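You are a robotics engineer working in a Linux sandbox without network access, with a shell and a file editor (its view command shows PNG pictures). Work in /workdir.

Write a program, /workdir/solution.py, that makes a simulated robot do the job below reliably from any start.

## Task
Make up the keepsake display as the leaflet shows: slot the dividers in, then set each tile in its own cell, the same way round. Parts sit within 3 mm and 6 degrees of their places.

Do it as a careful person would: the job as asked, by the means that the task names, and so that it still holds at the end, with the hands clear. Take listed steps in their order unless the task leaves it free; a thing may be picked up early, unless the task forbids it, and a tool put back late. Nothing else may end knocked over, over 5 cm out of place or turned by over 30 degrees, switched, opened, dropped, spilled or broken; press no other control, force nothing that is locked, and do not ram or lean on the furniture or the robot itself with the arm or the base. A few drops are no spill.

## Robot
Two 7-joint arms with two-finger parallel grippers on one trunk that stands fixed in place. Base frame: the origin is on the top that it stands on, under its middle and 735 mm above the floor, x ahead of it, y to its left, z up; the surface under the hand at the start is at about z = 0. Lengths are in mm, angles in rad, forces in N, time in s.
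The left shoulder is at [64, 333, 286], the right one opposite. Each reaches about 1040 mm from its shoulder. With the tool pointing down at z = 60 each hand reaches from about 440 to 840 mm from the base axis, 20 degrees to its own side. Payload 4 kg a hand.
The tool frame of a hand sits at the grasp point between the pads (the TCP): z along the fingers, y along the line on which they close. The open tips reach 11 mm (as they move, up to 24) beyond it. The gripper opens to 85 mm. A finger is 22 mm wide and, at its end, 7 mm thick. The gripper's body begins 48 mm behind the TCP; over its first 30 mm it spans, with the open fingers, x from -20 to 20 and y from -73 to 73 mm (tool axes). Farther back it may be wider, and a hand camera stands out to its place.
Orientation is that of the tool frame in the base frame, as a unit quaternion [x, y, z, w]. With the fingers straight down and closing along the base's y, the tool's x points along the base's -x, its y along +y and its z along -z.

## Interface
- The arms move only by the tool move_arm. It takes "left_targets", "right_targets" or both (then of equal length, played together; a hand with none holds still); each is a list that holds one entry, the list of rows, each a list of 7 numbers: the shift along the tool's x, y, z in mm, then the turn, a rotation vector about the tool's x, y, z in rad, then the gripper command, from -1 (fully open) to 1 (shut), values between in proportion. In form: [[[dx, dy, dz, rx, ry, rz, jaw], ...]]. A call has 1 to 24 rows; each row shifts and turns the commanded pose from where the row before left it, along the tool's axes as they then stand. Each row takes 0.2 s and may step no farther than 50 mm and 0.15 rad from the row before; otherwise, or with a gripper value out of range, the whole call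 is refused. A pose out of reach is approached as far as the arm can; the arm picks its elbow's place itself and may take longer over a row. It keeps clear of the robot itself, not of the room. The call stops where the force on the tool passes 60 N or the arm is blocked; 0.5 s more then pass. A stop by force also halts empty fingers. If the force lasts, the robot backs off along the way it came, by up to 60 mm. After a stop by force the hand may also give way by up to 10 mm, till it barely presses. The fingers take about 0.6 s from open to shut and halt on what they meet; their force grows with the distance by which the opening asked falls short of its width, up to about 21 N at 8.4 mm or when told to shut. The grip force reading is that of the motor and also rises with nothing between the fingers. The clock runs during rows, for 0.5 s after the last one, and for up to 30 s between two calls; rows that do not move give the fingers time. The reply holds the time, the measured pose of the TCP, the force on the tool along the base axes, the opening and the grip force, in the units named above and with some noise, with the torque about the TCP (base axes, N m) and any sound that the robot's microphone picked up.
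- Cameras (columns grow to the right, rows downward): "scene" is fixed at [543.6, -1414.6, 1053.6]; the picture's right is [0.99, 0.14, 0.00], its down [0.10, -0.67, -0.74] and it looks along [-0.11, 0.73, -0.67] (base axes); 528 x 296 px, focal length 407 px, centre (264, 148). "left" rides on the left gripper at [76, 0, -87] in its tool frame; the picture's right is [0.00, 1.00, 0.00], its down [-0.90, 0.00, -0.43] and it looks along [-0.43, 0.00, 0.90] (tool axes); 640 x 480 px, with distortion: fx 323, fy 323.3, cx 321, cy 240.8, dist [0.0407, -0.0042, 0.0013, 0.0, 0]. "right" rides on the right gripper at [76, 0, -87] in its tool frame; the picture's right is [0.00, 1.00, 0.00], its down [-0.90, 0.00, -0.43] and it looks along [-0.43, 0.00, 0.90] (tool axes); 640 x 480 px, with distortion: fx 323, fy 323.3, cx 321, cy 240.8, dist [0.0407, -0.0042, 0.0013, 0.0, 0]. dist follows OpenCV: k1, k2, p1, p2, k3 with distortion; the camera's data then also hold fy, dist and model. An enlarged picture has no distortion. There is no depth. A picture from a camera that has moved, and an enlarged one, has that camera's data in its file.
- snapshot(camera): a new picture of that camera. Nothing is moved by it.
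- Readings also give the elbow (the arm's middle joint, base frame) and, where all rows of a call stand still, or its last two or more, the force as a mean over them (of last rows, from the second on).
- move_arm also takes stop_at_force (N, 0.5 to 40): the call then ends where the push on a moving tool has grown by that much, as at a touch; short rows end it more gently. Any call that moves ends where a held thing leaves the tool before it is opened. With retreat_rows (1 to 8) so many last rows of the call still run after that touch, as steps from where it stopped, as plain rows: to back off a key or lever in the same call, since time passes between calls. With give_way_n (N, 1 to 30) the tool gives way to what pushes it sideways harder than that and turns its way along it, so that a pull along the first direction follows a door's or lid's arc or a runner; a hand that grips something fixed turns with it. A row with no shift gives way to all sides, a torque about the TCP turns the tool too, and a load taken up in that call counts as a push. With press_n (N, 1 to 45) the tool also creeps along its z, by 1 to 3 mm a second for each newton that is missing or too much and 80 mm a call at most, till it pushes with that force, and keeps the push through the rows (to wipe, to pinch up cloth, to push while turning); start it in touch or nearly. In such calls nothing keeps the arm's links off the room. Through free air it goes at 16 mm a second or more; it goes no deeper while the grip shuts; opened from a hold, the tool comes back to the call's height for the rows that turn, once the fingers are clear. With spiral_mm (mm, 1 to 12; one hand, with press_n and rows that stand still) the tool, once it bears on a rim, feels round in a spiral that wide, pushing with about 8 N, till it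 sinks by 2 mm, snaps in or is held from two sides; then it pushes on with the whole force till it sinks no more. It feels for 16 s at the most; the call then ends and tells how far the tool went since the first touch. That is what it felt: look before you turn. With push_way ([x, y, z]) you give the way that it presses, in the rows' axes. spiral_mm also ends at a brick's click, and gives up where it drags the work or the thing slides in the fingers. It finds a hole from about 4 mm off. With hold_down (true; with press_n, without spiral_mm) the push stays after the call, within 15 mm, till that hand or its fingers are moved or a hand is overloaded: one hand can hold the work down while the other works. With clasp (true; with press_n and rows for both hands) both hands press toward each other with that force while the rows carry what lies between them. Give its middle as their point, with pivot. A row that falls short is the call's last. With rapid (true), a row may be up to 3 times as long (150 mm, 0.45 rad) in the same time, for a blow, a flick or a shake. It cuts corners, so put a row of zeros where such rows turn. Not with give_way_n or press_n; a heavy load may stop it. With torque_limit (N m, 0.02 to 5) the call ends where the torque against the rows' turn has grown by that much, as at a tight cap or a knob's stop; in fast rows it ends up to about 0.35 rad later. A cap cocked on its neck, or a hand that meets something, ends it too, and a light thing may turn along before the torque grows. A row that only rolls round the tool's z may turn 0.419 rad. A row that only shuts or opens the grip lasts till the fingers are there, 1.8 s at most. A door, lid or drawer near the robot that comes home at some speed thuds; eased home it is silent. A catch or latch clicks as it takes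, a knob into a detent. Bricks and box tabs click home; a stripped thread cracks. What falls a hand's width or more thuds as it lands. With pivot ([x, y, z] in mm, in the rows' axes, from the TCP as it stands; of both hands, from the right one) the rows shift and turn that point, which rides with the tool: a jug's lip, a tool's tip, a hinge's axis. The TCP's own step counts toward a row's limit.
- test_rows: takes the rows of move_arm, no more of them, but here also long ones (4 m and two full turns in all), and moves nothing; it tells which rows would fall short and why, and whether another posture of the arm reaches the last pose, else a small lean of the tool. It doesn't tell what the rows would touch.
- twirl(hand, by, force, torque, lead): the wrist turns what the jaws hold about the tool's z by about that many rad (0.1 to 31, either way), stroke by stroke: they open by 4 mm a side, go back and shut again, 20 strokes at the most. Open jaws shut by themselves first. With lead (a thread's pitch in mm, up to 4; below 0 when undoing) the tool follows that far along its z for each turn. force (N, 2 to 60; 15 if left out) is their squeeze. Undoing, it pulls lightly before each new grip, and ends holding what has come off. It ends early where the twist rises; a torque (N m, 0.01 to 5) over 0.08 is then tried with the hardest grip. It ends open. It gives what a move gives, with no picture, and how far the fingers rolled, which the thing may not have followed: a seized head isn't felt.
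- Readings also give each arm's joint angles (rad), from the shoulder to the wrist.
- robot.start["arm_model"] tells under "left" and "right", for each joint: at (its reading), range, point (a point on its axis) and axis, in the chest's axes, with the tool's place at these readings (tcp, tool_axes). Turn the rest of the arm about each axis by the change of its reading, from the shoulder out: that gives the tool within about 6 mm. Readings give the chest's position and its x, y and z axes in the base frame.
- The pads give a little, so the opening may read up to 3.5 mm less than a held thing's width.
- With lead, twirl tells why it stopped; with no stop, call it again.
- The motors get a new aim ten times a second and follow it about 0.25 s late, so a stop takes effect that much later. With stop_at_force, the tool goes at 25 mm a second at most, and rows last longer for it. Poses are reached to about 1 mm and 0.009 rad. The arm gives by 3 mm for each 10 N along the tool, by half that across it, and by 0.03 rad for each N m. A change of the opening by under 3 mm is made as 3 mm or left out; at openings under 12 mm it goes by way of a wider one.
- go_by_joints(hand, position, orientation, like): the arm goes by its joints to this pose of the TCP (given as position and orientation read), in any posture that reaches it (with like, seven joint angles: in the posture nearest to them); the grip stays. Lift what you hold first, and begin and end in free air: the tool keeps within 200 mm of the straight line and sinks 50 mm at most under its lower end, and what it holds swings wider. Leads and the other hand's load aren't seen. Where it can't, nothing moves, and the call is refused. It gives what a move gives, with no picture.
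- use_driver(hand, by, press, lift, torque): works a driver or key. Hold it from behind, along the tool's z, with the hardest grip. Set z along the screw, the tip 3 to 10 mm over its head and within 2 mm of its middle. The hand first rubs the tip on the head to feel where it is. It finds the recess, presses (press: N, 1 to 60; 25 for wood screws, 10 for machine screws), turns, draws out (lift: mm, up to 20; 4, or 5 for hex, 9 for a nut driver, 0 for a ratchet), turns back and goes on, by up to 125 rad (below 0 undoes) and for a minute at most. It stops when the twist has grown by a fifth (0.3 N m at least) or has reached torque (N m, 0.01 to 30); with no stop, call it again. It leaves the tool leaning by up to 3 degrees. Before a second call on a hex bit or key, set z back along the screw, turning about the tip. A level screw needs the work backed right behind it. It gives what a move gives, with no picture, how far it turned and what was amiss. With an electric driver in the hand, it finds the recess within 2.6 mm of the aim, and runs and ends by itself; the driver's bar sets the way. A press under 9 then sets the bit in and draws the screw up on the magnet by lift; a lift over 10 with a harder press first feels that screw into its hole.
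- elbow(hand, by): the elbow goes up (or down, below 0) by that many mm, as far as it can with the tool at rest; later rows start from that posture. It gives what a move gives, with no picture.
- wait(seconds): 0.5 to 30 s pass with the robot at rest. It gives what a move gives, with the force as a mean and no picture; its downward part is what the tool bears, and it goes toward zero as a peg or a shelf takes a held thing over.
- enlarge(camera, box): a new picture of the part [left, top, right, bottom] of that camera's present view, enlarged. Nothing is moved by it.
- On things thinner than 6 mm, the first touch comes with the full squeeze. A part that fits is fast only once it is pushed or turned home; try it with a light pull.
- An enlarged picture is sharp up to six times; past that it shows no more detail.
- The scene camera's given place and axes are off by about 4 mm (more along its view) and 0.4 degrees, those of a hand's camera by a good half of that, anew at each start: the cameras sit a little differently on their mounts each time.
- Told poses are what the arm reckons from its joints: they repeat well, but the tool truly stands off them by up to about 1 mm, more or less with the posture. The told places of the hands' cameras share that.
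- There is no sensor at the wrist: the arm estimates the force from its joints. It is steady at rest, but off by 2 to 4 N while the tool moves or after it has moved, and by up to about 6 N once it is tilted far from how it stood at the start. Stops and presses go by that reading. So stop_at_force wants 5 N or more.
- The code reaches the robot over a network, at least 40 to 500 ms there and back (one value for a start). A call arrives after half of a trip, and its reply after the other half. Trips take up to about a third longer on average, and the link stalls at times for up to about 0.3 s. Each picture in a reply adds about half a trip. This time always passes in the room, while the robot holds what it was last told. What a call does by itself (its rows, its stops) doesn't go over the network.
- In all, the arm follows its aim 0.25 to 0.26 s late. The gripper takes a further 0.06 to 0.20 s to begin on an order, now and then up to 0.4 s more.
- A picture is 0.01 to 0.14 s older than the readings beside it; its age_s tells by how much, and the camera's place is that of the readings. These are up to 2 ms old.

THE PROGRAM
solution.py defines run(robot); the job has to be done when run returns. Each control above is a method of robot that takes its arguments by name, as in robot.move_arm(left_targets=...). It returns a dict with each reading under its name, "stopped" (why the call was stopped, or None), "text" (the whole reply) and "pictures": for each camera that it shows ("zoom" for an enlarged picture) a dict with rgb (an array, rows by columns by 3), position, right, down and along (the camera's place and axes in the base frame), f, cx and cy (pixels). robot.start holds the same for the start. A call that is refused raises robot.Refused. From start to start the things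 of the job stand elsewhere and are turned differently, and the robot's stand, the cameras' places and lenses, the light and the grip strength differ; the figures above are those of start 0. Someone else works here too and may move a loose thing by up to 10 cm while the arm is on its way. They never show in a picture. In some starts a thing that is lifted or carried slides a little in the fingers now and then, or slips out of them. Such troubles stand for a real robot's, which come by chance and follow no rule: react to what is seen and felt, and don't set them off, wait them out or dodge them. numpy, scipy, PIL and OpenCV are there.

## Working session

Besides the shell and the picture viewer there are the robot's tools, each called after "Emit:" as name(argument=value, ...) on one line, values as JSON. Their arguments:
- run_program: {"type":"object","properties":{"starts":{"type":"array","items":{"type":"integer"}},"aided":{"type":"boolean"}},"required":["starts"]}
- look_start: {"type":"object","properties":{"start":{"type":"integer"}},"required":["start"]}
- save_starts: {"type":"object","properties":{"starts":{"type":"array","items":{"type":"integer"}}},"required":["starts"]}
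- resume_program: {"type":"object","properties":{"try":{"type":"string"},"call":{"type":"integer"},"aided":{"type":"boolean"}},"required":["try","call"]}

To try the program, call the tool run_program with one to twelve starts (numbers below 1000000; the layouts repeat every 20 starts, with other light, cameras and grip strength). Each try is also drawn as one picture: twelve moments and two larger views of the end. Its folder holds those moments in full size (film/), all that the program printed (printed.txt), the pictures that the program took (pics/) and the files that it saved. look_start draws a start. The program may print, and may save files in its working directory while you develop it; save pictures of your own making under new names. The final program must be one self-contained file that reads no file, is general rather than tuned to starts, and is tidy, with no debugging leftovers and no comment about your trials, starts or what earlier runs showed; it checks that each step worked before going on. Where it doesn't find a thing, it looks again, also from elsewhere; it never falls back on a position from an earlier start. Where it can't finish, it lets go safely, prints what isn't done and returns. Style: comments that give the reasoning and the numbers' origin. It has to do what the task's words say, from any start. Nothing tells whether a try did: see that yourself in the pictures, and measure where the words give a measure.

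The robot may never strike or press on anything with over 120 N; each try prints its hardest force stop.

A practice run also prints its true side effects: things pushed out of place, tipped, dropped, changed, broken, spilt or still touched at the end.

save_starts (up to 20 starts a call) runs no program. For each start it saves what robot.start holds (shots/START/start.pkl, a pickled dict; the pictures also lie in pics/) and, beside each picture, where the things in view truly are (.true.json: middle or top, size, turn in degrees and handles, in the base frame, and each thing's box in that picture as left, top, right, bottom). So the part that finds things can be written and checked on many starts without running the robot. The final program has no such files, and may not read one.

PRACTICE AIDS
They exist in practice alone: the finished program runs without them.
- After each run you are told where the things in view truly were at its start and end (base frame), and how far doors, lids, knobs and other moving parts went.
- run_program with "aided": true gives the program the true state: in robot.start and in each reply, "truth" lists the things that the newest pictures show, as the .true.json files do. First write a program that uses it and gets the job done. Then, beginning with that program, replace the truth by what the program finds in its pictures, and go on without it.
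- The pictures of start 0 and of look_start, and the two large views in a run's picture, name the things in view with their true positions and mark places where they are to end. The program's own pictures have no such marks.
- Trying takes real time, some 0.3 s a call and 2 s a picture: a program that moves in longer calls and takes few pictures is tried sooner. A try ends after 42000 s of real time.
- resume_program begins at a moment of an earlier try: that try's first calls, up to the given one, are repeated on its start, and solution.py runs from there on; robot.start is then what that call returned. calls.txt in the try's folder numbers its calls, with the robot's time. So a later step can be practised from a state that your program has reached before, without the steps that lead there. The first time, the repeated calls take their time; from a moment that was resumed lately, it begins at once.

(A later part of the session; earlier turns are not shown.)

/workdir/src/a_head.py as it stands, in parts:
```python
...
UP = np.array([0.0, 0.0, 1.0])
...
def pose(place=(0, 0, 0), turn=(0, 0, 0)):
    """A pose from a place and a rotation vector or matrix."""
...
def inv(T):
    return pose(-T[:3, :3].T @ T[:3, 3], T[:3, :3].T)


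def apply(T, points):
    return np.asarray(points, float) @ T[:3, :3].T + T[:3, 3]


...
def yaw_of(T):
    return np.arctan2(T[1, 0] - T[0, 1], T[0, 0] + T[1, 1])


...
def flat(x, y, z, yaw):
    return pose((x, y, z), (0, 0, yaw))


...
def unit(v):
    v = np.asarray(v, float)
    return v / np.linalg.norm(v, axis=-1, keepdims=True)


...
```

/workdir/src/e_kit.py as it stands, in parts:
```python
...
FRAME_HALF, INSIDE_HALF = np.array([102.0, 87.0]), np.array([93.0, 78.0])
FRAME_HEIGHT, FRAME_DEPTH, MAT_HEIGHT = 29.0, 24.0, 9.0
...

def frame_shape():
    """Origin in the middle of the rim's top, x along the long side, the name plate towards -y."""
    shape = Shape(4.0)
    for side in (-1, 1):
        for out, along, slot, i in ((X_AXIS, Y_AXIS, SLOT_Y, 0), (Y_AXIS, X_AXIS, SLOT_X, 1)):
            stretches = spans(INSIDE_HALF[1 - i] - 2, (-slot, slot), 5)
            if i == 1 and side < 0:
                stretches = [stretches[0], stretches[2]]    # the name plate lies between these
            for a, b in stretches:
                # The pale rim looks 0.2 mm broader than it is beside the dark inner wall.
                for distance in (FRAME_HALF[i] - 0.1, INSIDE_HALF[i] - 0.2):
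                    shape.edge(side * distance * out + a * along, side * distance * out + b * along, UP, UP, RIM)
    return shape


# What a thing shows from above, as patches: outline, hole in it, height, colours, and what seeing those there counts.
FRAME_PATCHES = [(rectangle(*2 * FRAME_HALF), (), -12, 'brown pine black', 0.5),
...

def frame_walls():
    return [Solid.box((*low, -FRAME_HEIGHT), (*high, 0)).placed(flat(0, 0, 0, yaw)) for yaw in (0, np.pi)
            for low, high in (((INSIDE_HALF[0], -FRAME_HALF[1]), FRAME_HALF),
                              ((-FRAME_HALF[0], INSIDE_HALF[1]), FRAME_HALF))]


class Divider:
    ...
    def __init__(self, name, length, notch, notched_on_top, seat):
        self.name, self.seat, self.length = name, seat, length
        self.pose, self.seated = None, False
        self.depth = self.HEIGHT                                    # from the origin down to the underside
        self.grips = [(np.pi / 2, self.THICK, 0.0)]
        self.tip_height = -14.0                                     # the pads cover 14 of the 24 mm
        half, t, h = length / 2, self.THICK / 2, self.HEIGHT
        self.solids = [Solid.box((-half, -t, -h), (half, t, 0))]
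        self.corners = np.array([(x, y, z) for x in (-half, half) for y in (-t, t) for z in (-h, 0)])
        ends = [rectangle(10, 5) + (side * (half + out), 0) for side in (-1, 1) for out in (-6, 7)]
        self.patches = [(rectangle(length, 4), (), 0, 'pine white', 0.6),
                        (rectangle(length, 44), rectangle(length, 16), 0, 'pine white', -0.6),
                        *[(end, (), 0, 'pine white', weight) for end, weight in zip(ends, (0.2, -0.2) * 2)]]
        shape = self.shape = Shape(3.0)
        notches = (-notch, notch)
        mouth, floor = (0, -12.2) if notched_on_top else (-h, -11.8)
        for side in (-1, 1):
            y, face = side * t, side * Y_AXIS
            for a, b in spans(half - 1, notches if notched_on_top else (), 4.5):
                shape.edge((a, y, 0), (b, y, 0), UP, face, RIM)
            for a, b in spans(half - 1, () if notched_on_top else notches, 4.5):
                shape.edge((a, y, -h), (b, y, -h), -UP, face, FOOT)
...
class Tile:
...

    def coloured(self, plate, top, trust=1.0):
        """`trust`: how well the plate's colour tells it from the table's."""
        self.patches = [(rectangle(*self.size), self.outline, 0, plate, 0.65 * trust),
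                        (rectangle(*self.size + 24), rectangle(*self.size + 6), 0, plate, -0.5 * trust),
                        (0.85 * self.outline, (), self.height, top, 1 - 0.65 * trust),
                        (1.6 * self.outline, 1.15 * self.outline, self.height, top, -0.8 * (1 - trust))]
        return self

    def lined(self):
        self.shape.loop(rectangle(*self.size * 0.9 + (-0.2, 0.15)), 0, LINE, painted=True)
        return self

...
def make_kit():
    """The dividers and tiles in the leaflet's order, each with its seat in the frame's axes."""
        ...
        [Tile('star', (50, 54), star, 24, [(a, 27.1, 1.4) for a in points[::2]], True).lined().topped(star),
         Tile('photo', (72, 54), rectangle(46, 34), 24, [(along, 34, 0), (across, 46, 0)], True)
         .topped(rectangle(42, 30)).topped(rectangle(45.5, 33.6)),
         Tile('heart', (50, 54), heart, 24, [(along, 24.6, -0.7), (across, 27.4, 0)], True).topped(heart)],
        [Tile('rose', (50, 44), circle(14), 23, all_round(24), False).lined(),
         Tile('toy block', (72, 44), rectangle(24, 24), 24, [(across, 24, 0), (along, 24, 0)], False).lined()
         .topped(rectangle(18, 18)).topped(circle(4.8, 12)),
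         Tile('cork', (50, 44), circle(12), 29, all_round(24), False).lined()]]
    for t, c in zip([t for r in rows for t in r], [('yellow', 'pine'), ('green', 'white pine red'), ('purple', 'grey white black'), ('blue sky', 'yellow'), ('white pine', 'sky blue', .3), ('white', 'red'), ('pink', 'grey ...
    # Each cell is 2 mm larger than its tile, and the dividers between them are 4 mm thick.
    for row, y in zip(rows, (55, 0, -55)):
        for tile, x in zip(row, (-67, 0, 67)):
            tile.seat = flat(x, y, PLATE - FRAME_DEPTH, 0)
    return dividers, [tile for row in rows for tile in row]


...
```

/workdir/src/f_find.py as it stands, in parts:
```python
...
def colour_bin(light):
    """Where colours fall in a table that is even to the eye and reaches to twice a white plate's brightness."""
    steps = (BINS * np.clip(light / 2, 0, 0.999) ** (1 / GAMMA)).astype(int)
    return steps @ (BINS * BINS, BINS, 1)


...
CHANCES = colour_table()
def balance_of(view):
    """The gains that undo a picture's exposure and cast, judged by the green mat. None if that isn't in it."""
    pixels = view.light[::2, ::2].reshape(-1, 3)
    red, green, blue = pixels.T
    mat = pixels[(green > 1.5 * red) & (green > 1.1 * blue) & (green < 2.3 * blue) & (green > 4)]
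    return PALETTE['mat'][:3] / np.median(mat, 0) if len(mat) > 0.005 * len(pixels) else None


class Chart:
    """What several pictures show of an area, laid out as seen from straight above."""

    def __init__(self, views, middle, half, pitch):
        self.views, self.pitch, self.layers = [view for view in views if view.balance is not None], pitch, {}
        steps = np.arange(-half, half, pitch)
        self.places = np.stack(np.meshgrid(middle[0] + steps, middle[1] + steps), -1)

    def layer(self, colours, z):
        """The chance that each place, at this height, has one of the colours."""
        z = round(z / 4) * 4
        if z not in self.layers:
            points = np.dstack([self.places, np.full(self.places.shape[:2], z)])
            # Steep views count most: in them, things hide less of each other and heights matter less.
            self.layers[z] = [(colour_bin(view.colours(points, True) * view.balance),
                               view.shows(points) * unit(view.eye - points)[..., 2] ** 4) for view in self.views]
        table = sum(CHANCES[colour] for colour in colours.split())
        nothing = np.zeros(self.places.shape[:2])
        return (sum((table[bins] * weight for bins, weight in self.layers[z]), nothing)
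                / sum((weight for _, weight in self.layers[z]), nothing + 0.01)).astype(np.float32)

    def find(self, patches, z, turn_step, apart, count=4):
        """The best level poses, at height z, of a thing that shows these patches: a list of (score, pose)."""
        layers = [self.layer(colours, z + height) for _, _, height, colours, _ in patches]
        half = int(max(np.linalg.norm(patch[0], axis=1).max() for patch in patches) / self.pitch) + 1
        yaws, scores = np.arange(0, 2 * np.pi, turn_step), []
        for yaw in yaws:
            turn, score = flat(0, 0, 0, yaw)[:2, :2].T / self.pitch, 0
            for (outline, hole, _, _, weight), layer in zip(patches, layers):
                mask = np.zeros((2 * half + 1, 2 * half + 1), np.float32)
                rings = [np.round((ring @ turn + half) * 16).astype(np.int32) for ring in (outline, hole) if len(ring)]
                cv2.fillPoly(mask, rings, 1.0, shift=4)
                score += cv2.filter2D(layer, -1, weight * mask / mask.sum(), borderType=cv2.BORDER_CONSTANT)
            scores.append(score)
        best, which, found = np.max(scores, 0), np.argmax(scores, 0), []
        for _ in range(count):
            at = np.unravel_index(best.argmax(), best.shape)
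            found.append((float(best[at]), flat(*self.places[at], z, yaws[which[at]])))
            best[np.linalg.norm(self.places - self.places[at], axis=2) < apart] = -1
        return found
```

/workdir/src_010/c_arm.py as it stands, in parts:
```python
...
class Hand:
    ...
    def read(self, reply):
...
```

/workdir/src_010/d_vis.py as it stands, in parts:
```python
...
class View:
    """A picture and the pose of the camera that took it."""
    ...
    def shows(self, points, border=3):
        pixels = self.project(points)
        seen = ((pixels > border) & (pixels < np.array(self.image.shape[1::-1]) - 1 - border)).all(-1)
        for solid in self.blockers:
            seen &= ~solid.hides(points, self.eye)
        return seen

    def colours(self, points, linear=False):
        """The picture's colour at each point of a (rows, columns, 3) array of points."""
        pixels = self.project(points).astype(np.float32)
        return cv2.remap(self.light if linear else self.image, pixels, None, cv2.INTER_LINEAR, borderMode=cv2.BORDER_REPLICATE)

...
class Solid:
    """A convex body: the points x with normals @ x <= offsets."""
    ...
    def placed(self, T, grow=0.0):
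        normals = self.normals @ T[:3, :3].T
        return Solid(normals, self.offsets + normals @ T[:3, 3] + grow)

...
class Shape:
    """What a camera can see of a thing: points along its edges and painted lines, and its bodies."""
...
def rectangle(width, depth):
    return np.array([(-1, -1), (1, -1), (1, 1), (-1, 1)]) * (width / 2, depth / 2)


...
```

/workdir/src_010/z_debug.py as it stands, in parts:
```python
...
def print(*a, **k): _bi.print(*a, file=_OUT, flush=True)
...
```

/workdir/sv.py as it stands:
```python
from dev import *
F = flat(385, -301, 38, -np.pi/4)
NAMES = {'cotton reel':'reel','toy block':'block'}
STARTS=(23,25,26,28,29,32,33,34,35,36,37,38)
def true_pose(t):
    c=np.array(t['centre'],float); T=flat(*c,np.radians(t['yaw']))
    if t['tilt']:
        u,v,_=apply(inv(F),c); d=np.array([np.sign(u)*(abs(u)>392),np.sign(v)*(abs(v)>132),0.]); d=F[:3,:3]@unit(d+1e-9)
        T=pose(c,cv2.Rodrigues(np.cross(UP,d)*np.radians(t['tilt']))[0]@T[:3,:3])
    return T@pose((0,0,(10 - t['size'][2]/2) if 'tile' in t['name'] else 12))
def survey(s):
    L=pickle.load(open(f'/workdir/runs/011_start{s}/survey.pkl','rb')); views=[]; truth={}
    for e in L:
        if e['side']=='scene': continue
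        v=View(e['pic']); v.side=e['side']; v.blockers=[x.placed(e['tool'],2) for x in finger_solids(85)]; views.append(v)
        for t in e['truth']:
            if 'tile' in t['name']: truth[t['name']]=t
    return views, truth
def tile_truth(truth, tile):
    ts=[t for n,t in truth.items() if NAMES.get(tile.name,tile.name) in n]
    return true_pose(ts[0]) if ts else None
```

```bash
cd /workdir && python3 - <<'E'
s=open('src/e_kit.py').read()
a=s.index("# What a thing shows from above"); b=s.index("def frame_walls")
s=s[:a]+'''FRAME_CUES = [Cue('brown pine black', -12, rectangle(*2 * FRAME_HALF)),
              Cue('mat', -FRAME_HEIGHT, rectangle(*2 * FRAME_HALF + 70), rectangle(*2 * FRAME_HALF + 16))]
NAME_PLATE = np.array([(x, -y, 0.0) for x in (-12, -6, 0, 6, 12) for y in (81, 84)])

# The leaflet leans back on its stand; its origin is the middle of its foot, y pointing behind it.
LEAFLET_HALF, LEAFLET_HEIGHT, LEAFLET_LEAN, LEAFLET_DEPTH = 210.0, 265.0, 0.53, 190.0
LEAFLET_CUES = [Cue('white grey', 0, rectangle(2 * LEAFLET_HALF, 20) + (0, 10))
                .unlike(rectangle(2 * LEAFLET_HALF, 14) + (0, -7)),
                *[Cue('white grey', 40, rectangle(20, 30) + (side * (LEAFLET_HALF - 10), 40 * LEAFLET_LEAN))
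                  .unlike(rectangle(20, 30) + (side * (LEAFLET_HALF + 10), 40 * LEAFLET_LEAN)) for side in (-1, 1)]]


'''+s[b:]
a=s.index("        ends = [rectangle(10, 5)"); b=s.index("        shape = self.shape = Shape(3.0)")
s=s[:a]+'''        self.cues = [Cue('pine white', 0, rectangle(length, 4)).unlike(rectangle(length, 44), rectangle(length, 16)),
                     *[Cue('pine white', 0, rectangle(12, 6) + (side * (half - 6), 0))
                       .unlike(rectangle(12, 6) + (side * (half + 8), 0)) for side in (-1, 1)]]
'''+s[b:]
a=s.index("    def coloured("); b=s.index("    def lined(")
s=s[:a]+'''    def coloured(self, plate, top):
        self.cues = [Cue(plate, 0, rectangle(*self.size), self.outline), Cue(top, self.height, 0.85 * self.outline)]
        # A pale plate doesn't stand out from the table; then the keepsake has to.
        if 'pine' in plate:
            self.cues[1].unlike(1.6 * self.outline, 1.15 * self.outline)
        else:
            self.cues[0].unlike(rectangle(*self.size + 24), rectangle(*self.size + 6))
        return self

'''+s[b:]
s=s.replace("'sky blue', .3)","'sky blue')")
s=s.replace('''def frame_shape():''','''class Cue:
    """A level patch of a thing (an outline, less a hole) that has one of these colours."""

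    def __init__(self, colours, height, *rings):
        self.colours, self.height, self.patches = colours, height, [(1.0, rings)]

    def unlike(self, *rings):
        """A patch beside it that hasn't."""
        self.patches.append((-1.0, rings))
        return self

    def mask(self, yaw, pitch):
        """Weights on a grid, centred on the thing, that measure how well the cue is met."""
        half = int(max(np.linalg.norm(rings[0], axis=1).max() for _, rings in self.patches) / pitch) + 1
        turn, total = flat(0, 0, 0, yaw)[:2, :2].T / pitch, 0
        for sign, rings in self.patches:
            mask = np.zeros((2 * half + 1, 2 * half + 1), np.float32)
            cv2.fillPoly(mask, [np.round((ring @ turn + half) * 16).astype(np.int32) for ring in rings], 1.0, shift=4)
            total += sign * mask / mask.sum()
        return total


def frame_shape():''')
open('src/e_kit.py','w').write(s)
s=open('src/f_find.py').read()
s=s[:s.index("class Chart")]+'''class Chart:
    """What several pictures show of an area, laid out as seen from straight above."""

    def __init__(self, views, middle, half, pitch):
        self.views, self.middle, self.pitch, self.layers = views, middle, pitch, {}
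        x, y = np.meshgrid(*[np.arange(-extent, extent, pitch) for extent in half])
        self.places = apply(middle, np.dstack([x, y, 0 * x]))[..., :2]

    def layer(self, colours, z):
        """The chance that each place, at this height, has one of the colours."""
        z = round(z / 4) * 4
        if z not in self.layers:
            points = np.dstack([self.places, np.full(self.places.shape[:2], z)])
            # Steep views count most: in them, things hide less of each other and heights matter less.
            self.layers[z] = [(colour_bin(view.colours(points, True) * view.balance),
                               view.shows(points) * unit(view.eye - points)[..., 2] ** 4) for view in self.views]
        table = sum(CHANCES[colour] for colour in colours.split())
        seen = sum(weight for _, weight in self.layers[z]) + 0.01
        return (sum(table[bins] * weight for bins, weight in self.layers[z]) / seen).astype(np.float32)

    def find(self, cues, z, yaws, apart=35.0, count=3):
        """The likeliest level poses, at height z, of a thing that meets all these cues: a list of (score, pose)."""
        layers = [self.layer(cue.colours, z + cue.height) for cue in cues]
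        scores = [np.prod([np.maximum(cv2.filter2D(layer, -1, cue.mask(yaw, self.pitch)), 0)
                           for cue, layer in zip(cues, layers)], 0) for yaw in yaws]
        best, which, found = np.max(scores, 0) ** (1 / len(cues)), np.argmax(scores, 0), []
        for _ in range(count):
            at = np.unravel_index(best.argmax(), best.shape)
            found.append((float(best[at]), flat(*self.places[at], z, yaw_of(self.middle) + yaws[which[at]])))
            best[np.linalg.norm(self.places - self.places[at], axis=2) < apart] = -1
        return found


def half_turn(degrees):
    return np.radians(np.arange(0, 180, degrees))
'''
open('src/f_find.py','w').write(s)
E
cat > s10.py <<'E'
from sv import *
dv,tiles=make_kit()
LF=F@pose((0,172,-38))
leaf=Solid([(0,-1,LEAFLET_LEAN),(1,0,0),(-1,0,0),UP,(0,1,0)],[5,215,215,270,200]).placed(LF)
DV=[(110,-187),(159,-138),(209,-88),(258,-39)]
for s in STARTS:
    views,truth=survey(s)
    for v in views: v.balance=balance_of(v)
    t0=time.time()
    r=Chart(views[:1],pose((460,-330,0)),(300,300),5).find(FRAME_CUES,38,half_turn(3),100); out=['F %.2f/%.2f'%(r[0][0],r[1][0]),(inv(F)@r[0][1])[:2,3].round()]
    r=Chart(views,F@flat(0,0,0,.007),(500,400),5).find(LEAFLET_CUES,0,2*half_turn(1.5),60); e=inv(F)@r[0][1]; out+=['L %.2f/%.2f'%(r[0][0],r[1][0]),e[:2,3].round(),'%.1fs'%(time.time()-t0)]
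    for v in views: v.blockers.append(leaf)
    t0=time.time()
    c=Chart(views,F@flat(1,1,0,.007),(560,330),3)
    for d in dv[::2]:
        r=c.find(d.cues,33,half_turn(2),25,3)
        for sc,T in r:
            k=np.argmin([np.linalg.norm(T[:2,3]-x) for x in DV]); e=inv(flat(*DV[k],33,-np.pi/4))@T
            out.append('%.2f #%d %.0f,%.0f|'%(sc,k,*e[:2,3]))
    print(s,*out,'%.1fs'%(time.time()-t0)); out=[]; t0=time.time()
    for t in tiles:
        r=c.find(t.cues,16,half_turn(10),35,2); T=tile_truth(truth,t); e=inv(T)@r[0][1]
        out.append('%.2f/%.2f %2.0f %3.0f|'%(r[0][0],r[1][0],np.hypot(*e[:2,3]),(np.degrees(yaw_of(e))+90)%180-90))
    print('  ',*out,'%.1fs'%(time.time()-t0))
E
python3 s10.py
```

```text
23 F 0.88/0.59 [-4.  4.] L 0.55/0.39 [ -1. 170.] 1.2s 0.52 #0 707,-35| 0.50 #3 -45,71| 0.50 #1 -2,-1| 0.57 #0 -112,-65| 0.53 #1 739,-5| 0.52 #0 -163,-44| 3.0s
   0.74/0.42  6   4| 0.78/0.15  2   0| 0.70/0.11  3   3| 0.71/0.08  3   5| 0.63/0.53  5  -1| 0.68/0.10  2   6| 0.67/0.16  1   5| 0.57/0.38  2  -2| 0.67/0.16  1  -9| 2.6s
25 F 0.89/0.62 [-4.  4.] L 0.54/0.38 [ -1. 170.] 1.3s 0.53 #1 -2,2| 0.48 #3 -237,-11| 0.41 #0 -1,2| 0.52 #3 -3,3| 0.50 #2 -2,-0| 0.47 #3 570,79| 2.9s
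   0.67/0.31  3   0| 0.77/0.36  3   1| 0.68/0.20  5   4| 0.75/0.05  3   0| 0.57/0.52  6  17| 0.63/0.11  9   3| 0.65/0.11  6  -7| 0.64/0.37  4  -9| 0.68/0.17  2   0| 2.5s
26 F 0.87/0.60 [-4.  4.] L 0.52/0.41 [ -1. 170.] 1.2s 0.49 #0 -124,-59| 0.48 #0 -1,-1| 0.47 #0 728,19| 0.57 #0 -175,-47| 0.54 #0 455,-46| 0.51 #0 710,-59| 2.9s
   0.67/0.39  5   3| 0.53/0.38  6  -5| 0.71/0.11  4   0| 0.70/0.04  3  -2| 0.57/0.55  3   0| 0.56/0.14  3 -86| 0.66/0.12  1  -2| 0.63/0.40  2   3| 0.71/0.12  0  -6| 2.4s
28 F 0.89/0.60 [-1.  1.] L 0.59/0.43 [ -1. 165.] 1.2s 0.51 #0 2,-1| 0.50 #0 -118,-59| 0.46 #0 671,-77| 0.58 #2 1,-3| 0.57 #1 691,15| 0.53 #0 -169,-44| 2.9s
   0.56/0.12  4   5| 0.65/0.34  1 -10| 0.66/0.17  6   5| 0.75/0.06  3   0| 0.63/0.50  9   4| 0.60/0.09  3  81| 0.65/0.11  7   8| 0.59/0.38  3   9| 0.68/0.18  2   0| 2.5s
29 F 0.86/0.60 [-4.  4.] L 0.58/0.37 [ -1. 170.] 1.3s 0.53 #0 -1,2| 0.48 #0 698,-62| 0.48 #0 -124,-59| 0.62 #0 -175,-47| 0.56 #0 -130,-74| 0.46 #0 701,-41| 3.0s
   0.69/0.41  2   6| 0.81/0.13  2   0| 0.67/0.13  3  -5| 0.70/0.06  3  10| 0.56/0.51  3   4| 0.78/0.16  2  -2| 0.66/0.15  1   0| 0.66/0.37  4   0| 0.70/0.13  1   0| 2.7s
32 F 0.89/0.60 [-4.  4.] L 0.57/0.39 [ -1. 170.] 1.4s 0.51 #1 1,5| 0.46 #3 -234,-11| 0.45 #2 -227,-8| 0.59 #0 -175,-44| 0.54 #0 -127,-71| 0.48 #2 -2,3| 3.1s
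   0.60/0.28  8   2| 0.73/0.50  4  -6| 0.73/0.09  3   3| 0.77/0.06  2   0| 0.64/0.50  4  21| 0.69/0.10  3   0| 0.65/0.12  4  -2| 0.63/0.33  1   0| 0.68/0.15  1   3| 2.8s
33 F 0.86/0.62 [-8.  8.] L 0.56/0.40 [ -1. 175.] 1.3s 0.50 #0 716,28| 0.49 #1 -2,-1| 0.45 #0 683,-71| 0.57 #3 -3,-3| 0.52 #0 -115,-65| 0.51 #1 556,-12| 3.1s
   0.65/0.34  5   2| 0.77/0.18  4  -6| 0.73/0.13  4  -3| 0.74/0.05  4  -1| 0.58/0.54  3   0| 0.69/0.10  1   6| 0.68/0.16  5   3| 0.55/0.42  7   2| 0.69/0.13  5   0| 2.6s
34 F 0.89/0.60 [-4.  4.] L 0.54/0.40 [ -1. 170.] 1.3s 0.49 #1 -2,2| 0.47 #3 -237,-14| 0.45 #0 681,-113| 0.51 #0 -169,-41| 0.49 #0 687,-89| 0.48 #0 692,-41| 2.9s
   0.63/0.32  7  -4| 0.75/0.46  4  -2| 0.76/0.15  1   4| 0.78/0.09  2   2| 0.66/0.53  5  -8| 0.68/0.10  1  -3| 0.63/0.07  1  -6| 0.43/0.38  3  -7| 0.72/0.11  0   0| 2.5s
35 F 0.88/0.60 [-1.  1.] L 0.53/0.38 [ -1. 165.] 1.2s 0.47 #0 2,-1| 0.46 #0 -121,-62| 0.46 #3 -233,-17| 0.60 #3 0,-3| 0.57 #2 -2,-3| 0.44 #3 564,94| 2.8s
   0.62/0.36  5   4| 0.78/0.47  3   3| 0.67/0.12  2  -2| 0.76/0.03  2   3| 0.58/0.46  3   6| 0.64/0.13  4   3| 0.63/0.08  5  87| 0.63/0.39  2   2| 0.71/0.08  1   0| 2.4s
36 F 0.87/0.59 [-4. -3.] L 0.50/0.37 [ -1. 165.] 1.2s 0.48 #3 -237,-11| 0.47 #0 -124,-59| 0.45 #1 751,25| 0.58 #2 -2,-0| 0.50 #2 -206,34| 0.49 #3 -171,97| 2.8s
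   0.63/0.26  2  -2| 0.76/0.49  2  -2| 0.72/0.16  2  -8| 0.72/0.03  2  -5| 0.59/0.46 10 -23| 0.67/0.12  7  -3| 0.69/0.14  1 -14| 0.59/0.39  2  -2| 0.71/0.14  2  -1| 2.6s
37 F 0.89/0.60 [-4.  4.] L 0.57/0.40 [ -1. 170.] 1.2s 0.55 #1 -2,-1| 0.53 #0 689,-38| 0.46 #1 721,1| 0.52 #0 -169,-41| 0.51 #0 -121,-68| 0.49 #0 722,16| 2.9s
   0.76/0.39  3   2| 0.70/0.42  4  -6| 0.67/0.11  3   3| 0.70/0.02  3   2| 0.55/0.51 879   2| 0.67/0.13  4   3| 0.60/0.09  3  -4| 0.50/0.47  2  -6| 0.61/0.12  3   6| 2.4s
38 F 0.88/0.61 [-4.  4.] L 0.52/0.40 [ -1. 170.] 1.2s 0.53 #0 2,2| 0.50 #0 -118,-56| 0.50 #0 680,-47| 0.57 #0 710,-26| 0.52 #0 -112,-62| 0.50 #0 -163,-44| 2.8s
   0.66/0.38  1 -11| 0.76/0.12  3   5| 0.71/0.10  1   3| 0.79/0.08  2   0| 0.71/0.52  6   6| 0.69/0.21  5  -1| 0.61/0.27  1  -1| 0.65/0.39  1   0| 0.68/0.14  5   0| 2.4s
```

```bash
cd /workdir && python3 - <<'E'
s=open('src/e_kit.py').read()
s=s.replace('''    def unlike(self, *rings):
        """A patch beside it that hasn't."""
        self.patches.append((-1.0, rings))''','''    def unlike(self, *rings, weight=1.0):
        """A patch beside it that hasn't. With a weight of 2, the edge of a large area of that colour scores nothing."""
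        self.patches.append((-weight, rings))''')
s=s.replace("unlike(1.6 * self.outline, 1.15 * self.outline)","unlike(1.8 * self.outline, 1.25 * self.outline, weight=2)")
s=s.replace("Cue('pine white', 0, rectangle(length, 4)).unlike(rectangle(length, 44), rectangle(length, 16)),",
"Cue('pine white', 0, rectangle(length, 4)),\n                     *[Cue('mat', 0, rectangle(length, 10) + (0, side * 22)) for side in (-1, 1)],")
open('src/e_kit.py','w').write(s)
E
python3 s10.py | cut -c1-400 | sed 's/F.*\] [0-9.]*s//' 
```

```text
23  0.66 #1 -2,-1| 0.58 #2 -122,-7| 0.55 #0 -118,7| 0.63 #2 1,-3| 0.60 #1 -14,-4| 0.59 #0 -124,28| 4.2s
   0.74/0.42  6   4| 0.78/0.15  2   0| 0.70/0.11  3   3| 0.71/0.08  3   5| 0.63/0.50  5  -1| 0.68/0.10  2   6| 0.67/0.16  1   5| 0.57/0.38  2  -2| 0.67/0.16  1  -9| 2.3s
25  0.68 #1 -2,2| 0.58 #0 -1,2| 0.58 #2 -128,-7| 0.68 #3 -3,3| 0.66 #2 -2,-0| 0.56 #3 -5,-33| 4.1s
   0.67/0.31  3   0| 0.77/0.36  3   1| 0.68/0.20  5   4| 0.75/0.05  3   0| 0.57/0.48  6  17| 0.63/0.11  9   3| 0.65/0.11  6  -7| 0.64/0.37  4  -9| 0.68/0.17  2   0| 2.3s
26  0.64 #0 -1,-1| 0.57 #1 -2,-1| 0.54 #2 -122,-10| 0.62 #3 0,-0| 0.61 #2 -2,-0| 0.57 #1 13,-1| 4.1s
   0.67/0.39  5   3| 0.53/0.38  6  -5| 0.71/0.11  4   0| 0.70/0.04  3  -2| 0.57/0.50  3   0| 0.56/0.14  3 -86| 0.66/0.12  1  -2| 0.63/0.40  2   3| 0.71/0.12  0  -6| 2.5s
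28  0.67 #0 2,-1| 0.60 #1 4,-1| 0.58 #2 -122,-7| 0.72 #2 1,-3| 0.58 #0 -121,25| 0.57 #0 -88,1| 4.2s
   0.56/0.12  4   5| 0.65/0.34  1 -10| 0.66/0.17  6   5| 0.75/0.06  3   0| 0.63/0.46  9   4| 0.60/0.09  3  81| 0.65/0.11  7   8| 0.59/0.38  3   9| 0.68/0.18  2   0| 2.4s
29  0.68 #0 -1,2| 0.62 #1 -2,2| 0.56 #0 -67,10| 0.61 #3 0,3| 0.60 #2 -2,-0| 0.59 #0 -124,34| 4.1s
   0.69/0.41  2   6| 0.81/0.13  2   0| 0.67/0.13  3  -5| 0.70/0.06  3  10| 0.56/0.47  3   4| 0.78/0.16  2  -2| 0.66/0.15  1   0| 0.66/0.37  4   0| 0.70/0.13  1   0| 2.4s
32  0.67 #1 1,5| 0.60 #0 -67,13| 0.60 #0 -1,5| 0.64 #2 -2,3| 0.60 #1 13,5| 0.60 #3 -3,3| 4.0s
   0.60/0.28  8   2| 0.73/0.50  4  -6| 0.73/0.09  3   3| 0.77/0.06  2   0| 0.64/0.45  4  21| 0.69/0.10  3   0| 0.65/0.12  4  -2| 0.63/0.33  1   0| 0.68/0.15  1   3| 2.3s
33  0.65 #1 -2,-1| 0.55 #0 -124,7| 0.54 #1 610,-6| 0.71 #3 -3,-3| 0.59 #2 -2,-0| 0.59 #1 556,-12| 3.9s
   0.65/0.34  5   2| 0.77/0.18  4  -6| 0.73/0.13  4  -3| 0.74/0.05  4  -1| 0.58/0.51  3   0| 0.69/0.10  1   6| 0.68/0.16  5   3| 0.55/0.42  7   2| 0.69/0.13  5   0| 2.3s
34  0.65 #1 -2,2| 0.57 #0 -4,2| 0.57 #0 -67,10| 0.63 #2 -2,-0| 0.61 #3 -6,3| 0.56 #3 4,-33| 4.0s
   0.63/0.32  7  -4| 0.75/0.46  4  -2| 0.76/0.15  1   4| 0.78/0.09  2   2| 0.66/0.49  5  -8| 0.68/0.10  1  -3| 0.63/0.07  1  -6| 0.43/0.38  3  -7| 0.72/0.11  0   0| 2.3s
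35  0.63 #0 2,-1| 0.56 #1 1,-1| 0.54 #3 -3,-0| 0.73 #3 0,-3| 0.71 #2 -2,-3| 0.55 #1 13,-1| 4.3s
   0.62/0.36  5   4| 0.78/0.47  3   3| 0.67/0.12  2  -2| 0.76/0.03  2   3| 0.58/0.43  3   6| 0.64/0.13  4   3| 0.63/0.08  5  87| 0.63/0.39  2   2| 0.71/0.08  1   0| 2.5s
36  0.59 #0 -4,-1| 0.58 #1 -2,-1| 0.57 #2 -125,-7| 0.72 #2 -2,-0| 0.58 #2 -125,29| 0.57 #1 1,35| 4.3s
   0.63/0.26  2  -2| 0.76/0.49  2  -2| 0.72/0.16  2  -8| 0.72/0.03  2  -5| 0.59/0.43 10 -23| 0.67/0.12  7  -3| 0.69/0.14  1 -14| 0.59/0.39  2  -2| 0.71/0.14  2  -1| 2.4s
37  0.69 #1 -2,-1| 0.59 #0 -1,-1| 0.56 #0 -52,2| 0.63 #2 -2,-3| 0.61 #1 -17,-2| 0.58 #0 -127,28| 4.2s
   0.76/0.39  3   2| 0.70/0.42  4  -6| 0.67/0.11  3   3| 0.70/0.02  3   2| 0.51/0.50  3   2| 0.67/0.13  4   3| 0.60/0.09  3  -4| 0.50/0.47  2  -6| 0.61/0.12  3   6| 2.4s
38  0.68 #0 2,2| 0.61 #1 1,2| 0.60 #0 -64,10| 0.64 #3 -3,3| 0.57 #0 -91,4| 0.57 #0 -124,31| 4.0s
   0.66/0.38  1 -11| 0.76/0.12  3   5| 0.71/0.10  1   3| 0.79/0.08  2   0| 0.71/0.49  6   6| 0.69/0.21  5  -1| 0.61/0.27  1  -1| 0.65/0.39  1   0| 0.68/0.14  5   0| 2.3s
```

```bash
cd /workdir && python3 - <<'E'
s=open('src/e_kit.py').read()
a=s.index("        self.cues = [Cue('pine white', 0, rectangle(length, 4))"); b=s.index("        shape = self.shape = Shape(3.0)")
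s=s[:a]+'''        self.cues = [Cue('thin pine white', 0, rectangle(length, 4)).unlike(rectangle(length, 50), rectangle(length, 30)),
                     *[Cue('thin pine white', 0, rectangle(16, 4) + (side * (half - 8), 0))
                       .unlike(rectangle(12, 4) + (side * (half + 8), 0)) for side in (-1, 1)]]
'''+s[b:]
open('src/e_kit.py','w').write(s)
s=open('src/f_find.py').read()
s=s.replace('''        table = sum(CHANCES[colour] for colour in colours.split())
        seen = sum(weight for _, weight in self.layers[z]) + 0.01
        return (sum(table[bins] * weight for bins, weight in self.layers[z]) / seen).astype(np.float32)
''','''        table = sum(CHANCES[colour] for colour in colours.split() if colour != 'thin')
        seen = sum(weight for _, weight in self.layers[z]) + 0.01
        chance = (sum(table[bins] * weight for bins, weight in self.layers[z]) / seen).astype(np.float32)
        if 'thin' in colours:       # only streaks narrower than 20 mm count, and they are broadened a little
            streaks = cv2.morphologyEx(chance, cv2.MORPH_TOPHAT, np.ones((round(20 / self.pitch),) * 2))
            chance = cv2.dilate(streaks, np.ones((3, 3)))
        return chance
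''')
open('src/f_find.py','w').write(s)
E
python3 s10.py | cut -c1-400 | sed 's/F.*\] [0-9.]*s//' | grep '#'
```

```text
23  0.69 #1 -2,-1| 0.68 #0 -1,-4| 0.54 #0 -124,-56| 0.91 #3 0,-3| 0.77 #2 -2,-3| 0.52 #1 -14,-4| 2.9s
25  0.84 #1 -2,2| 0.81 #0 -1,2| 0.56 #0 -75,-218| 0.85 #3 -3,3| 0.81 #2 -2,-0| 0.58 #0 14,-1| 2.9s
26  0.79 #1 -2,-1| 0.65 #0 -1,-4| 0.54 #0 -81,-212| 0.91 #3 0,-0| 0.76 #2 -2,-3| 0.62 #0 -78,-197| 2.9s
28  0.91 #1 1,-1| 0.91 #0 2,-1| 0.64 #0 -78,-218| 0.91 #3 3,-0| 0.90 #2 1,-3| 0.63 #1 16,2| 2.7s
29  0.89 #0 -1,2| 0.89 #1 1,2| 0.56 #0 -78,-218| 0.90 #3 0,3| 0.89 #2 -2,3| 0.66 #0 14,5| 2.8s
32  0.93 #1 1,5| 0.91 #0 -1,5| 0.56 #0 -81,-218| 0.95 #3 0,3| 0.94 #2 1,3| 0.69 #1 16,8| 2.8s
33  0.65 #1 -5,2| 0.65 #0 -1,-4| 0.59 #0 584,12| 0.85 #3 -3,-0| 0.72 #2 -5,-3| 0.54 #0 -75,-200| 2.9s
34  0.87 #1 -2,2| 0.85 #0 -4,2| 0.53 #0 -81,-218| 0.91 #3 -3,3| 0.86 #2 -2,-0| 0.64 #0 11,2| 2.8s
35  0.91 #0 2,-1| 0.90 #1 -2,-1| 0.52 #0 -81,-218| 0.90 #2 1,-0| 0.89 #3 -3,-3| 0.61 #1 13,-4| 2.8s
36  0.92 #0 -4,-1| 0.87 #1 -5,2| 0.49 #0 -81,-218| 0.87 #2 -5,-0| 0.85 #3 -3,3| 0.62 #1 10,-1| 2.8s
37  0.86 #0 -1,-1| 0.83 #1 -5,2| 0.49 #0 -127,-56| 0.91 #3 -3,-0| 0.87 #2 -2,-0| 0.63 #0 11,2| 2.9s
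38  0.90 #0 -1,2| 0.87 #1 -2,2| 0.57 #0 -72,-218| 0.95 #3 0,-0| 0.82 #2 -2,-0| 0.74 #0 14,5| 2.9s
```

```bash
cd /workdir && for r in 10 1 2 3 5 6; do echo "start $r: $(awk '/^==/{n=$2} /mv . 4 /{print n, $(NF-1), $NF}' runs/010_start$r/log.txt | awk '$3+0>2 && $2+0<60' | awk '!s[$1]++' | tr '\n' '|')"; done; grep -A32 '== heart' runs/010_start5/log.txt | cut -c1-170
```

```text
start 10: long 4.0 24.7|short 4.0 24.8|cotton 23.0 8.6|house 28.4 8.6|thimble 18.0 6.8|star 26.6 9.2|photo 33.8 18.0|heart 24.5 8.7|rose 23.8 8.3|toy 24.1 17.1|cork 23.8 8.0|
start 1: short 3.8 26.4|cotton 23.7 9.0|house 28.5 9.4|thimble 18.2 9.1|star 26.9 9.9|photo 33.9 16.8|heart 24.3 9.5|rose 23.7 8.6|toy 24.0 16.9|cork 23.7 8.2|
start 2: cotton 23.1 13.4|house 22.1 15.3|thimble 17.9 12.9|star 26.8 13.8|photo 34.1 16.7|heart 24.4 15.2|rose 23.1 15.6|
start 3: long 4.0 26.4|cotton 23.2 8.8|house 22.0 10.6|thimble 18.4 7.0|star 26.8 9.5|photo 34.0 16.7|heart 24.3 9.3|rose 23.2 8.8|toy 23.9 17.0|cork 23.6 8.6|
start 5: cotton 23.1 12.3|house 21.9 14.4|thimble 18.9 10.3|star 26.9 12.8|photo 46.1 17.4|heart 24.5 12.7|rose 23.6 12.5|toy 24.0 18.0|cork 23.6 9.0|
start 6: long 4.0 38.1|cotton 23.1 13.9|house 22.1 18.3|thimble 18.5 16.2|star 26.7 15.5|photo 34.0 18.2|heart 27.1 15.7|rose 23.8 15.5|toy 24.1 18.6|cork 23.8 14.5|
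== heart right real 544
   fit #97 [-0.01  1.2  -0.47] [0.44 0.01 0.12] 0.77
   fit #98 [ 0.16 -0.02  0.57] [-0.25 -0.3   0.01] 0.82
    mv r 2 e [ 0.   -0.02  0.18] 5.2 z 86.0 F [ 0.9  0.5 -0.3] op 40.8 0.1   
    mv r 1 e [-0.3  -0.54  0.55] 1.6 z 63.6 F [-0.2  2.4 -0.7] op 40.8 0.0   
    mv r 8 e [-0.37 -0.76 -0.05] 1.8 z 41.0 F [ 0.2  1.4 -0.3] op 40.8 0.1 {'stop_at_force': 8}  
    mv r 4 e [-0.37 -0.76  0.05] 1.8 z 41.1 F [ 0.1  1.5 -0.3] op 24.5 12.7   
    mv r 3 e [-0.17 -0.36  0.45] 1.6 z 57.5 F [ 0.7  0.8 -2.6] op 24.5 12.9   
    watch cpu 0.0
   fit #100 [-0.69 -0.41 -0.21] [-0.35  0.65  0.16] 0.65
    mv r 2 e [-0.12 -0.53 -0.07] 5.5 z 83.5 F [-0.8  0.   0.4] op 24.5 12.8 {'stop_at_force': 8}  
   fit #102 [-0.07 -0.04  0.01] [-0.07  0.04 -0.1 ] 0.65
    mv r 1 e [-0.04 -0.75  0.13] 6.1 z 81.6 F [-1.2  0.4  0.4] op 24.5 12.9   
    mv r 2 e [ 0.15 -0.72  0.13] 6.1 z 81.6 F [-1.6 -0.1 -0.5] op 24.5 12.6   
    mv r 6 e [-0.55 -0.72 -0.17] 6.1 z 73.3 F [-1.1 -0.1  0.1] op 24.5 13.3 {'stop_at_force': 6}  
   fit #104 [ 0.45  0.61 -0.04] [ 0.37 -1.21  0.21] 0.72
    mv r 9 e [ 0.15 -0.42  0.01] 6.1 z 56.2 F [-0.3  0.9  0.9] op 24.5 13.2 {'stop_at_force': 7}  
    mv r 2 e [ 0.05 -0.42 -0.09] 5.4 z 56.1 F [-0.4  0.6  1. ] op 31.6 0.1   
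    mv r 3 e [ 0.27 -0.76  0.71] 5.4 z 76.9 F [-1.8  0.3 -2.2] op 31.6 0.0   
    mv r 1 e [-0.43 -0.46  1.11] 6.2 z 112.3 F [-1.2  0.6 -0.7] op 85.2 0.1   
   fit #106 [-0.16  0.64 -0.14] [-0.19  0.   -0.07] 0.71
  SEATED heart [-0.16  0.64 -0.14] [-0.19  0.   -0.07] 0.71
== rose right real 580
   fit #107 [ 1.94 -0.04 -1.01] [-6.7  -5.85  1.27] 0.86
   fit #108 [-0.64 -1.01 -0.04] [-1.89  0.72  0.02] 0.78
    mv r 2 e [0.98 0.01 0.85] 3.2 z 87.1 F [-0.5  0.2 -0.8] op 40.5 0.1   
    mv r 1 e [ 0.81 -0.51  1.62] 2.6 z 66.8 F [-0.7 -0.3 -0.6] op 40.5 0.1   
    mv r 8 e [ 0.45 -0.32  0.24] 4.3 z 44.9 F [-2.2  0.4 -0.9] op 40.5 0.1 {'stop_at_force': 8}  
    mv r 4 e [ 0.45 -0.42  0.64] 4.3 z 45.3 F [-2.2  0.2 -0.9] op 23.6 12.5   
    mv r 3 e [ 0.05 -0.12  0.74] 4.3 z 61.4 F [ 0.2  0.9 -4.2] op 23.6 12.0   
    watch cpu 0.0
   fit #110 [-0.23 -0.86 -0.01] [-0.46  0.04  0.01] 0.68
    mv r 3 e [ 0.77 -0.42  0.25] 5.7 z 82.0 F [-0.6  0.9  0.2] op 23.6 12.1 {'stop_at_force': 8}  
```

```bash
cd /workdir && cat > s11.py <<'E'
from sv import *
for s in range(20):
    st=pickle.load(open(f'shots/{s}/start.pkl','rb')); vs=[View(p) for p in st['pictures'].values()]
    for v in vs: v.balance=balance_of(v)
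    out=[]
    for use in ([v for v,k in zip(vs,st['pictures']) if k=='scene'],vs):
        use=[v for v in use if v.balance is not None]
        c=Chart(use,pose((400,0,0)),(800,1000),10); m=c.layer('mat',8)>.5
        out.append((len(use),m.sum(),apply(inv(F),(*np.median(c.places[m],0),0))[:2].round()))
    print(s,out)
E
python3 s11.py
```

```text
0 [(1, np.int64(1883), array([ 17., -10.])), (3, np.int64(1984), array([-40., -10.]))]
1 [(1, np.int64(1367), array([-181.,   47.])), (3, np.int64(1356), array([-177.,   36.]))]
2 [(1, np.int64(1927), array([-18., -31.])), (3, np.int64(2022), array([-15., -21.]))]
3 [(1, np.int64(1761), array([ 17., -24.])), (3, np.int64(1914), array([-33., -17.]))]
4 [(1, np.int64(1744), array([-89.,  96.])), (3, np.int64(1969), array([-18., 110.]))]
5 [(1, np.int64(1523), array([ 59., -66.])), (3, np.int64(1811), array([ 24., -17.]))]
6 [(1, np.int64(1870), array([45.,  4.])), (3, np.int64(1916), array([21.,  1.]))]
7 [(1, np.int64(1743), array([17.,  4.])), (3, np.int64(1918), array([-11.,   4.]))]
8 [(1, np.int64(1618), array([ 88., -10.])), (3, np.int64(1875), array([  3., -10.]))]
9 [(1, np.int64(1719), array([52., 11.])), (3, np.int64(1786), array([38., 11.]))]
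10 [(1, np.int64(1655), array([81., -3.])), (3, np.int64(1918), array([-33.,  -3.]))]
11 [(1, np.int64(1830), array([38., -3.])), (3, np.int64(1882), array([ -4., -17.]))]
12 [(1, np.int64(1771), array([-117.,   82.])), (3, np.int64(1872), array([-25.,   4.]))]
13 [(1, np.int64(1599), array([ 38., -17.])), (3, np.int64(1857), array([-11., -10.]))]
14 [(1, np.int64(1755), array([ 59., -10.])), (3, np.int64(1903), array([ 17., -10.]))]
15 [(1, np.int64(1774), array([  3., -24.])), (3, np.int64(1845), array([ 10., -17.]))]
16 [(1, np.int64(1733), array([ 52., -17.])), (3, np.int64(1805), array([38., -3.]))]
17 [(1, np.int64(1869), array([31.,  4.])), (3, np.int64(1931), array([17., 18.]))]
18 [(1, np.int64(1846), array([3., 4.])), (3, np.int64(1905), array([10., 25.]))]
19 [(1, np.int64(1275), array([-132.,   40.])), (3, np.int64(1420), array([-153.,   47.]))]
```

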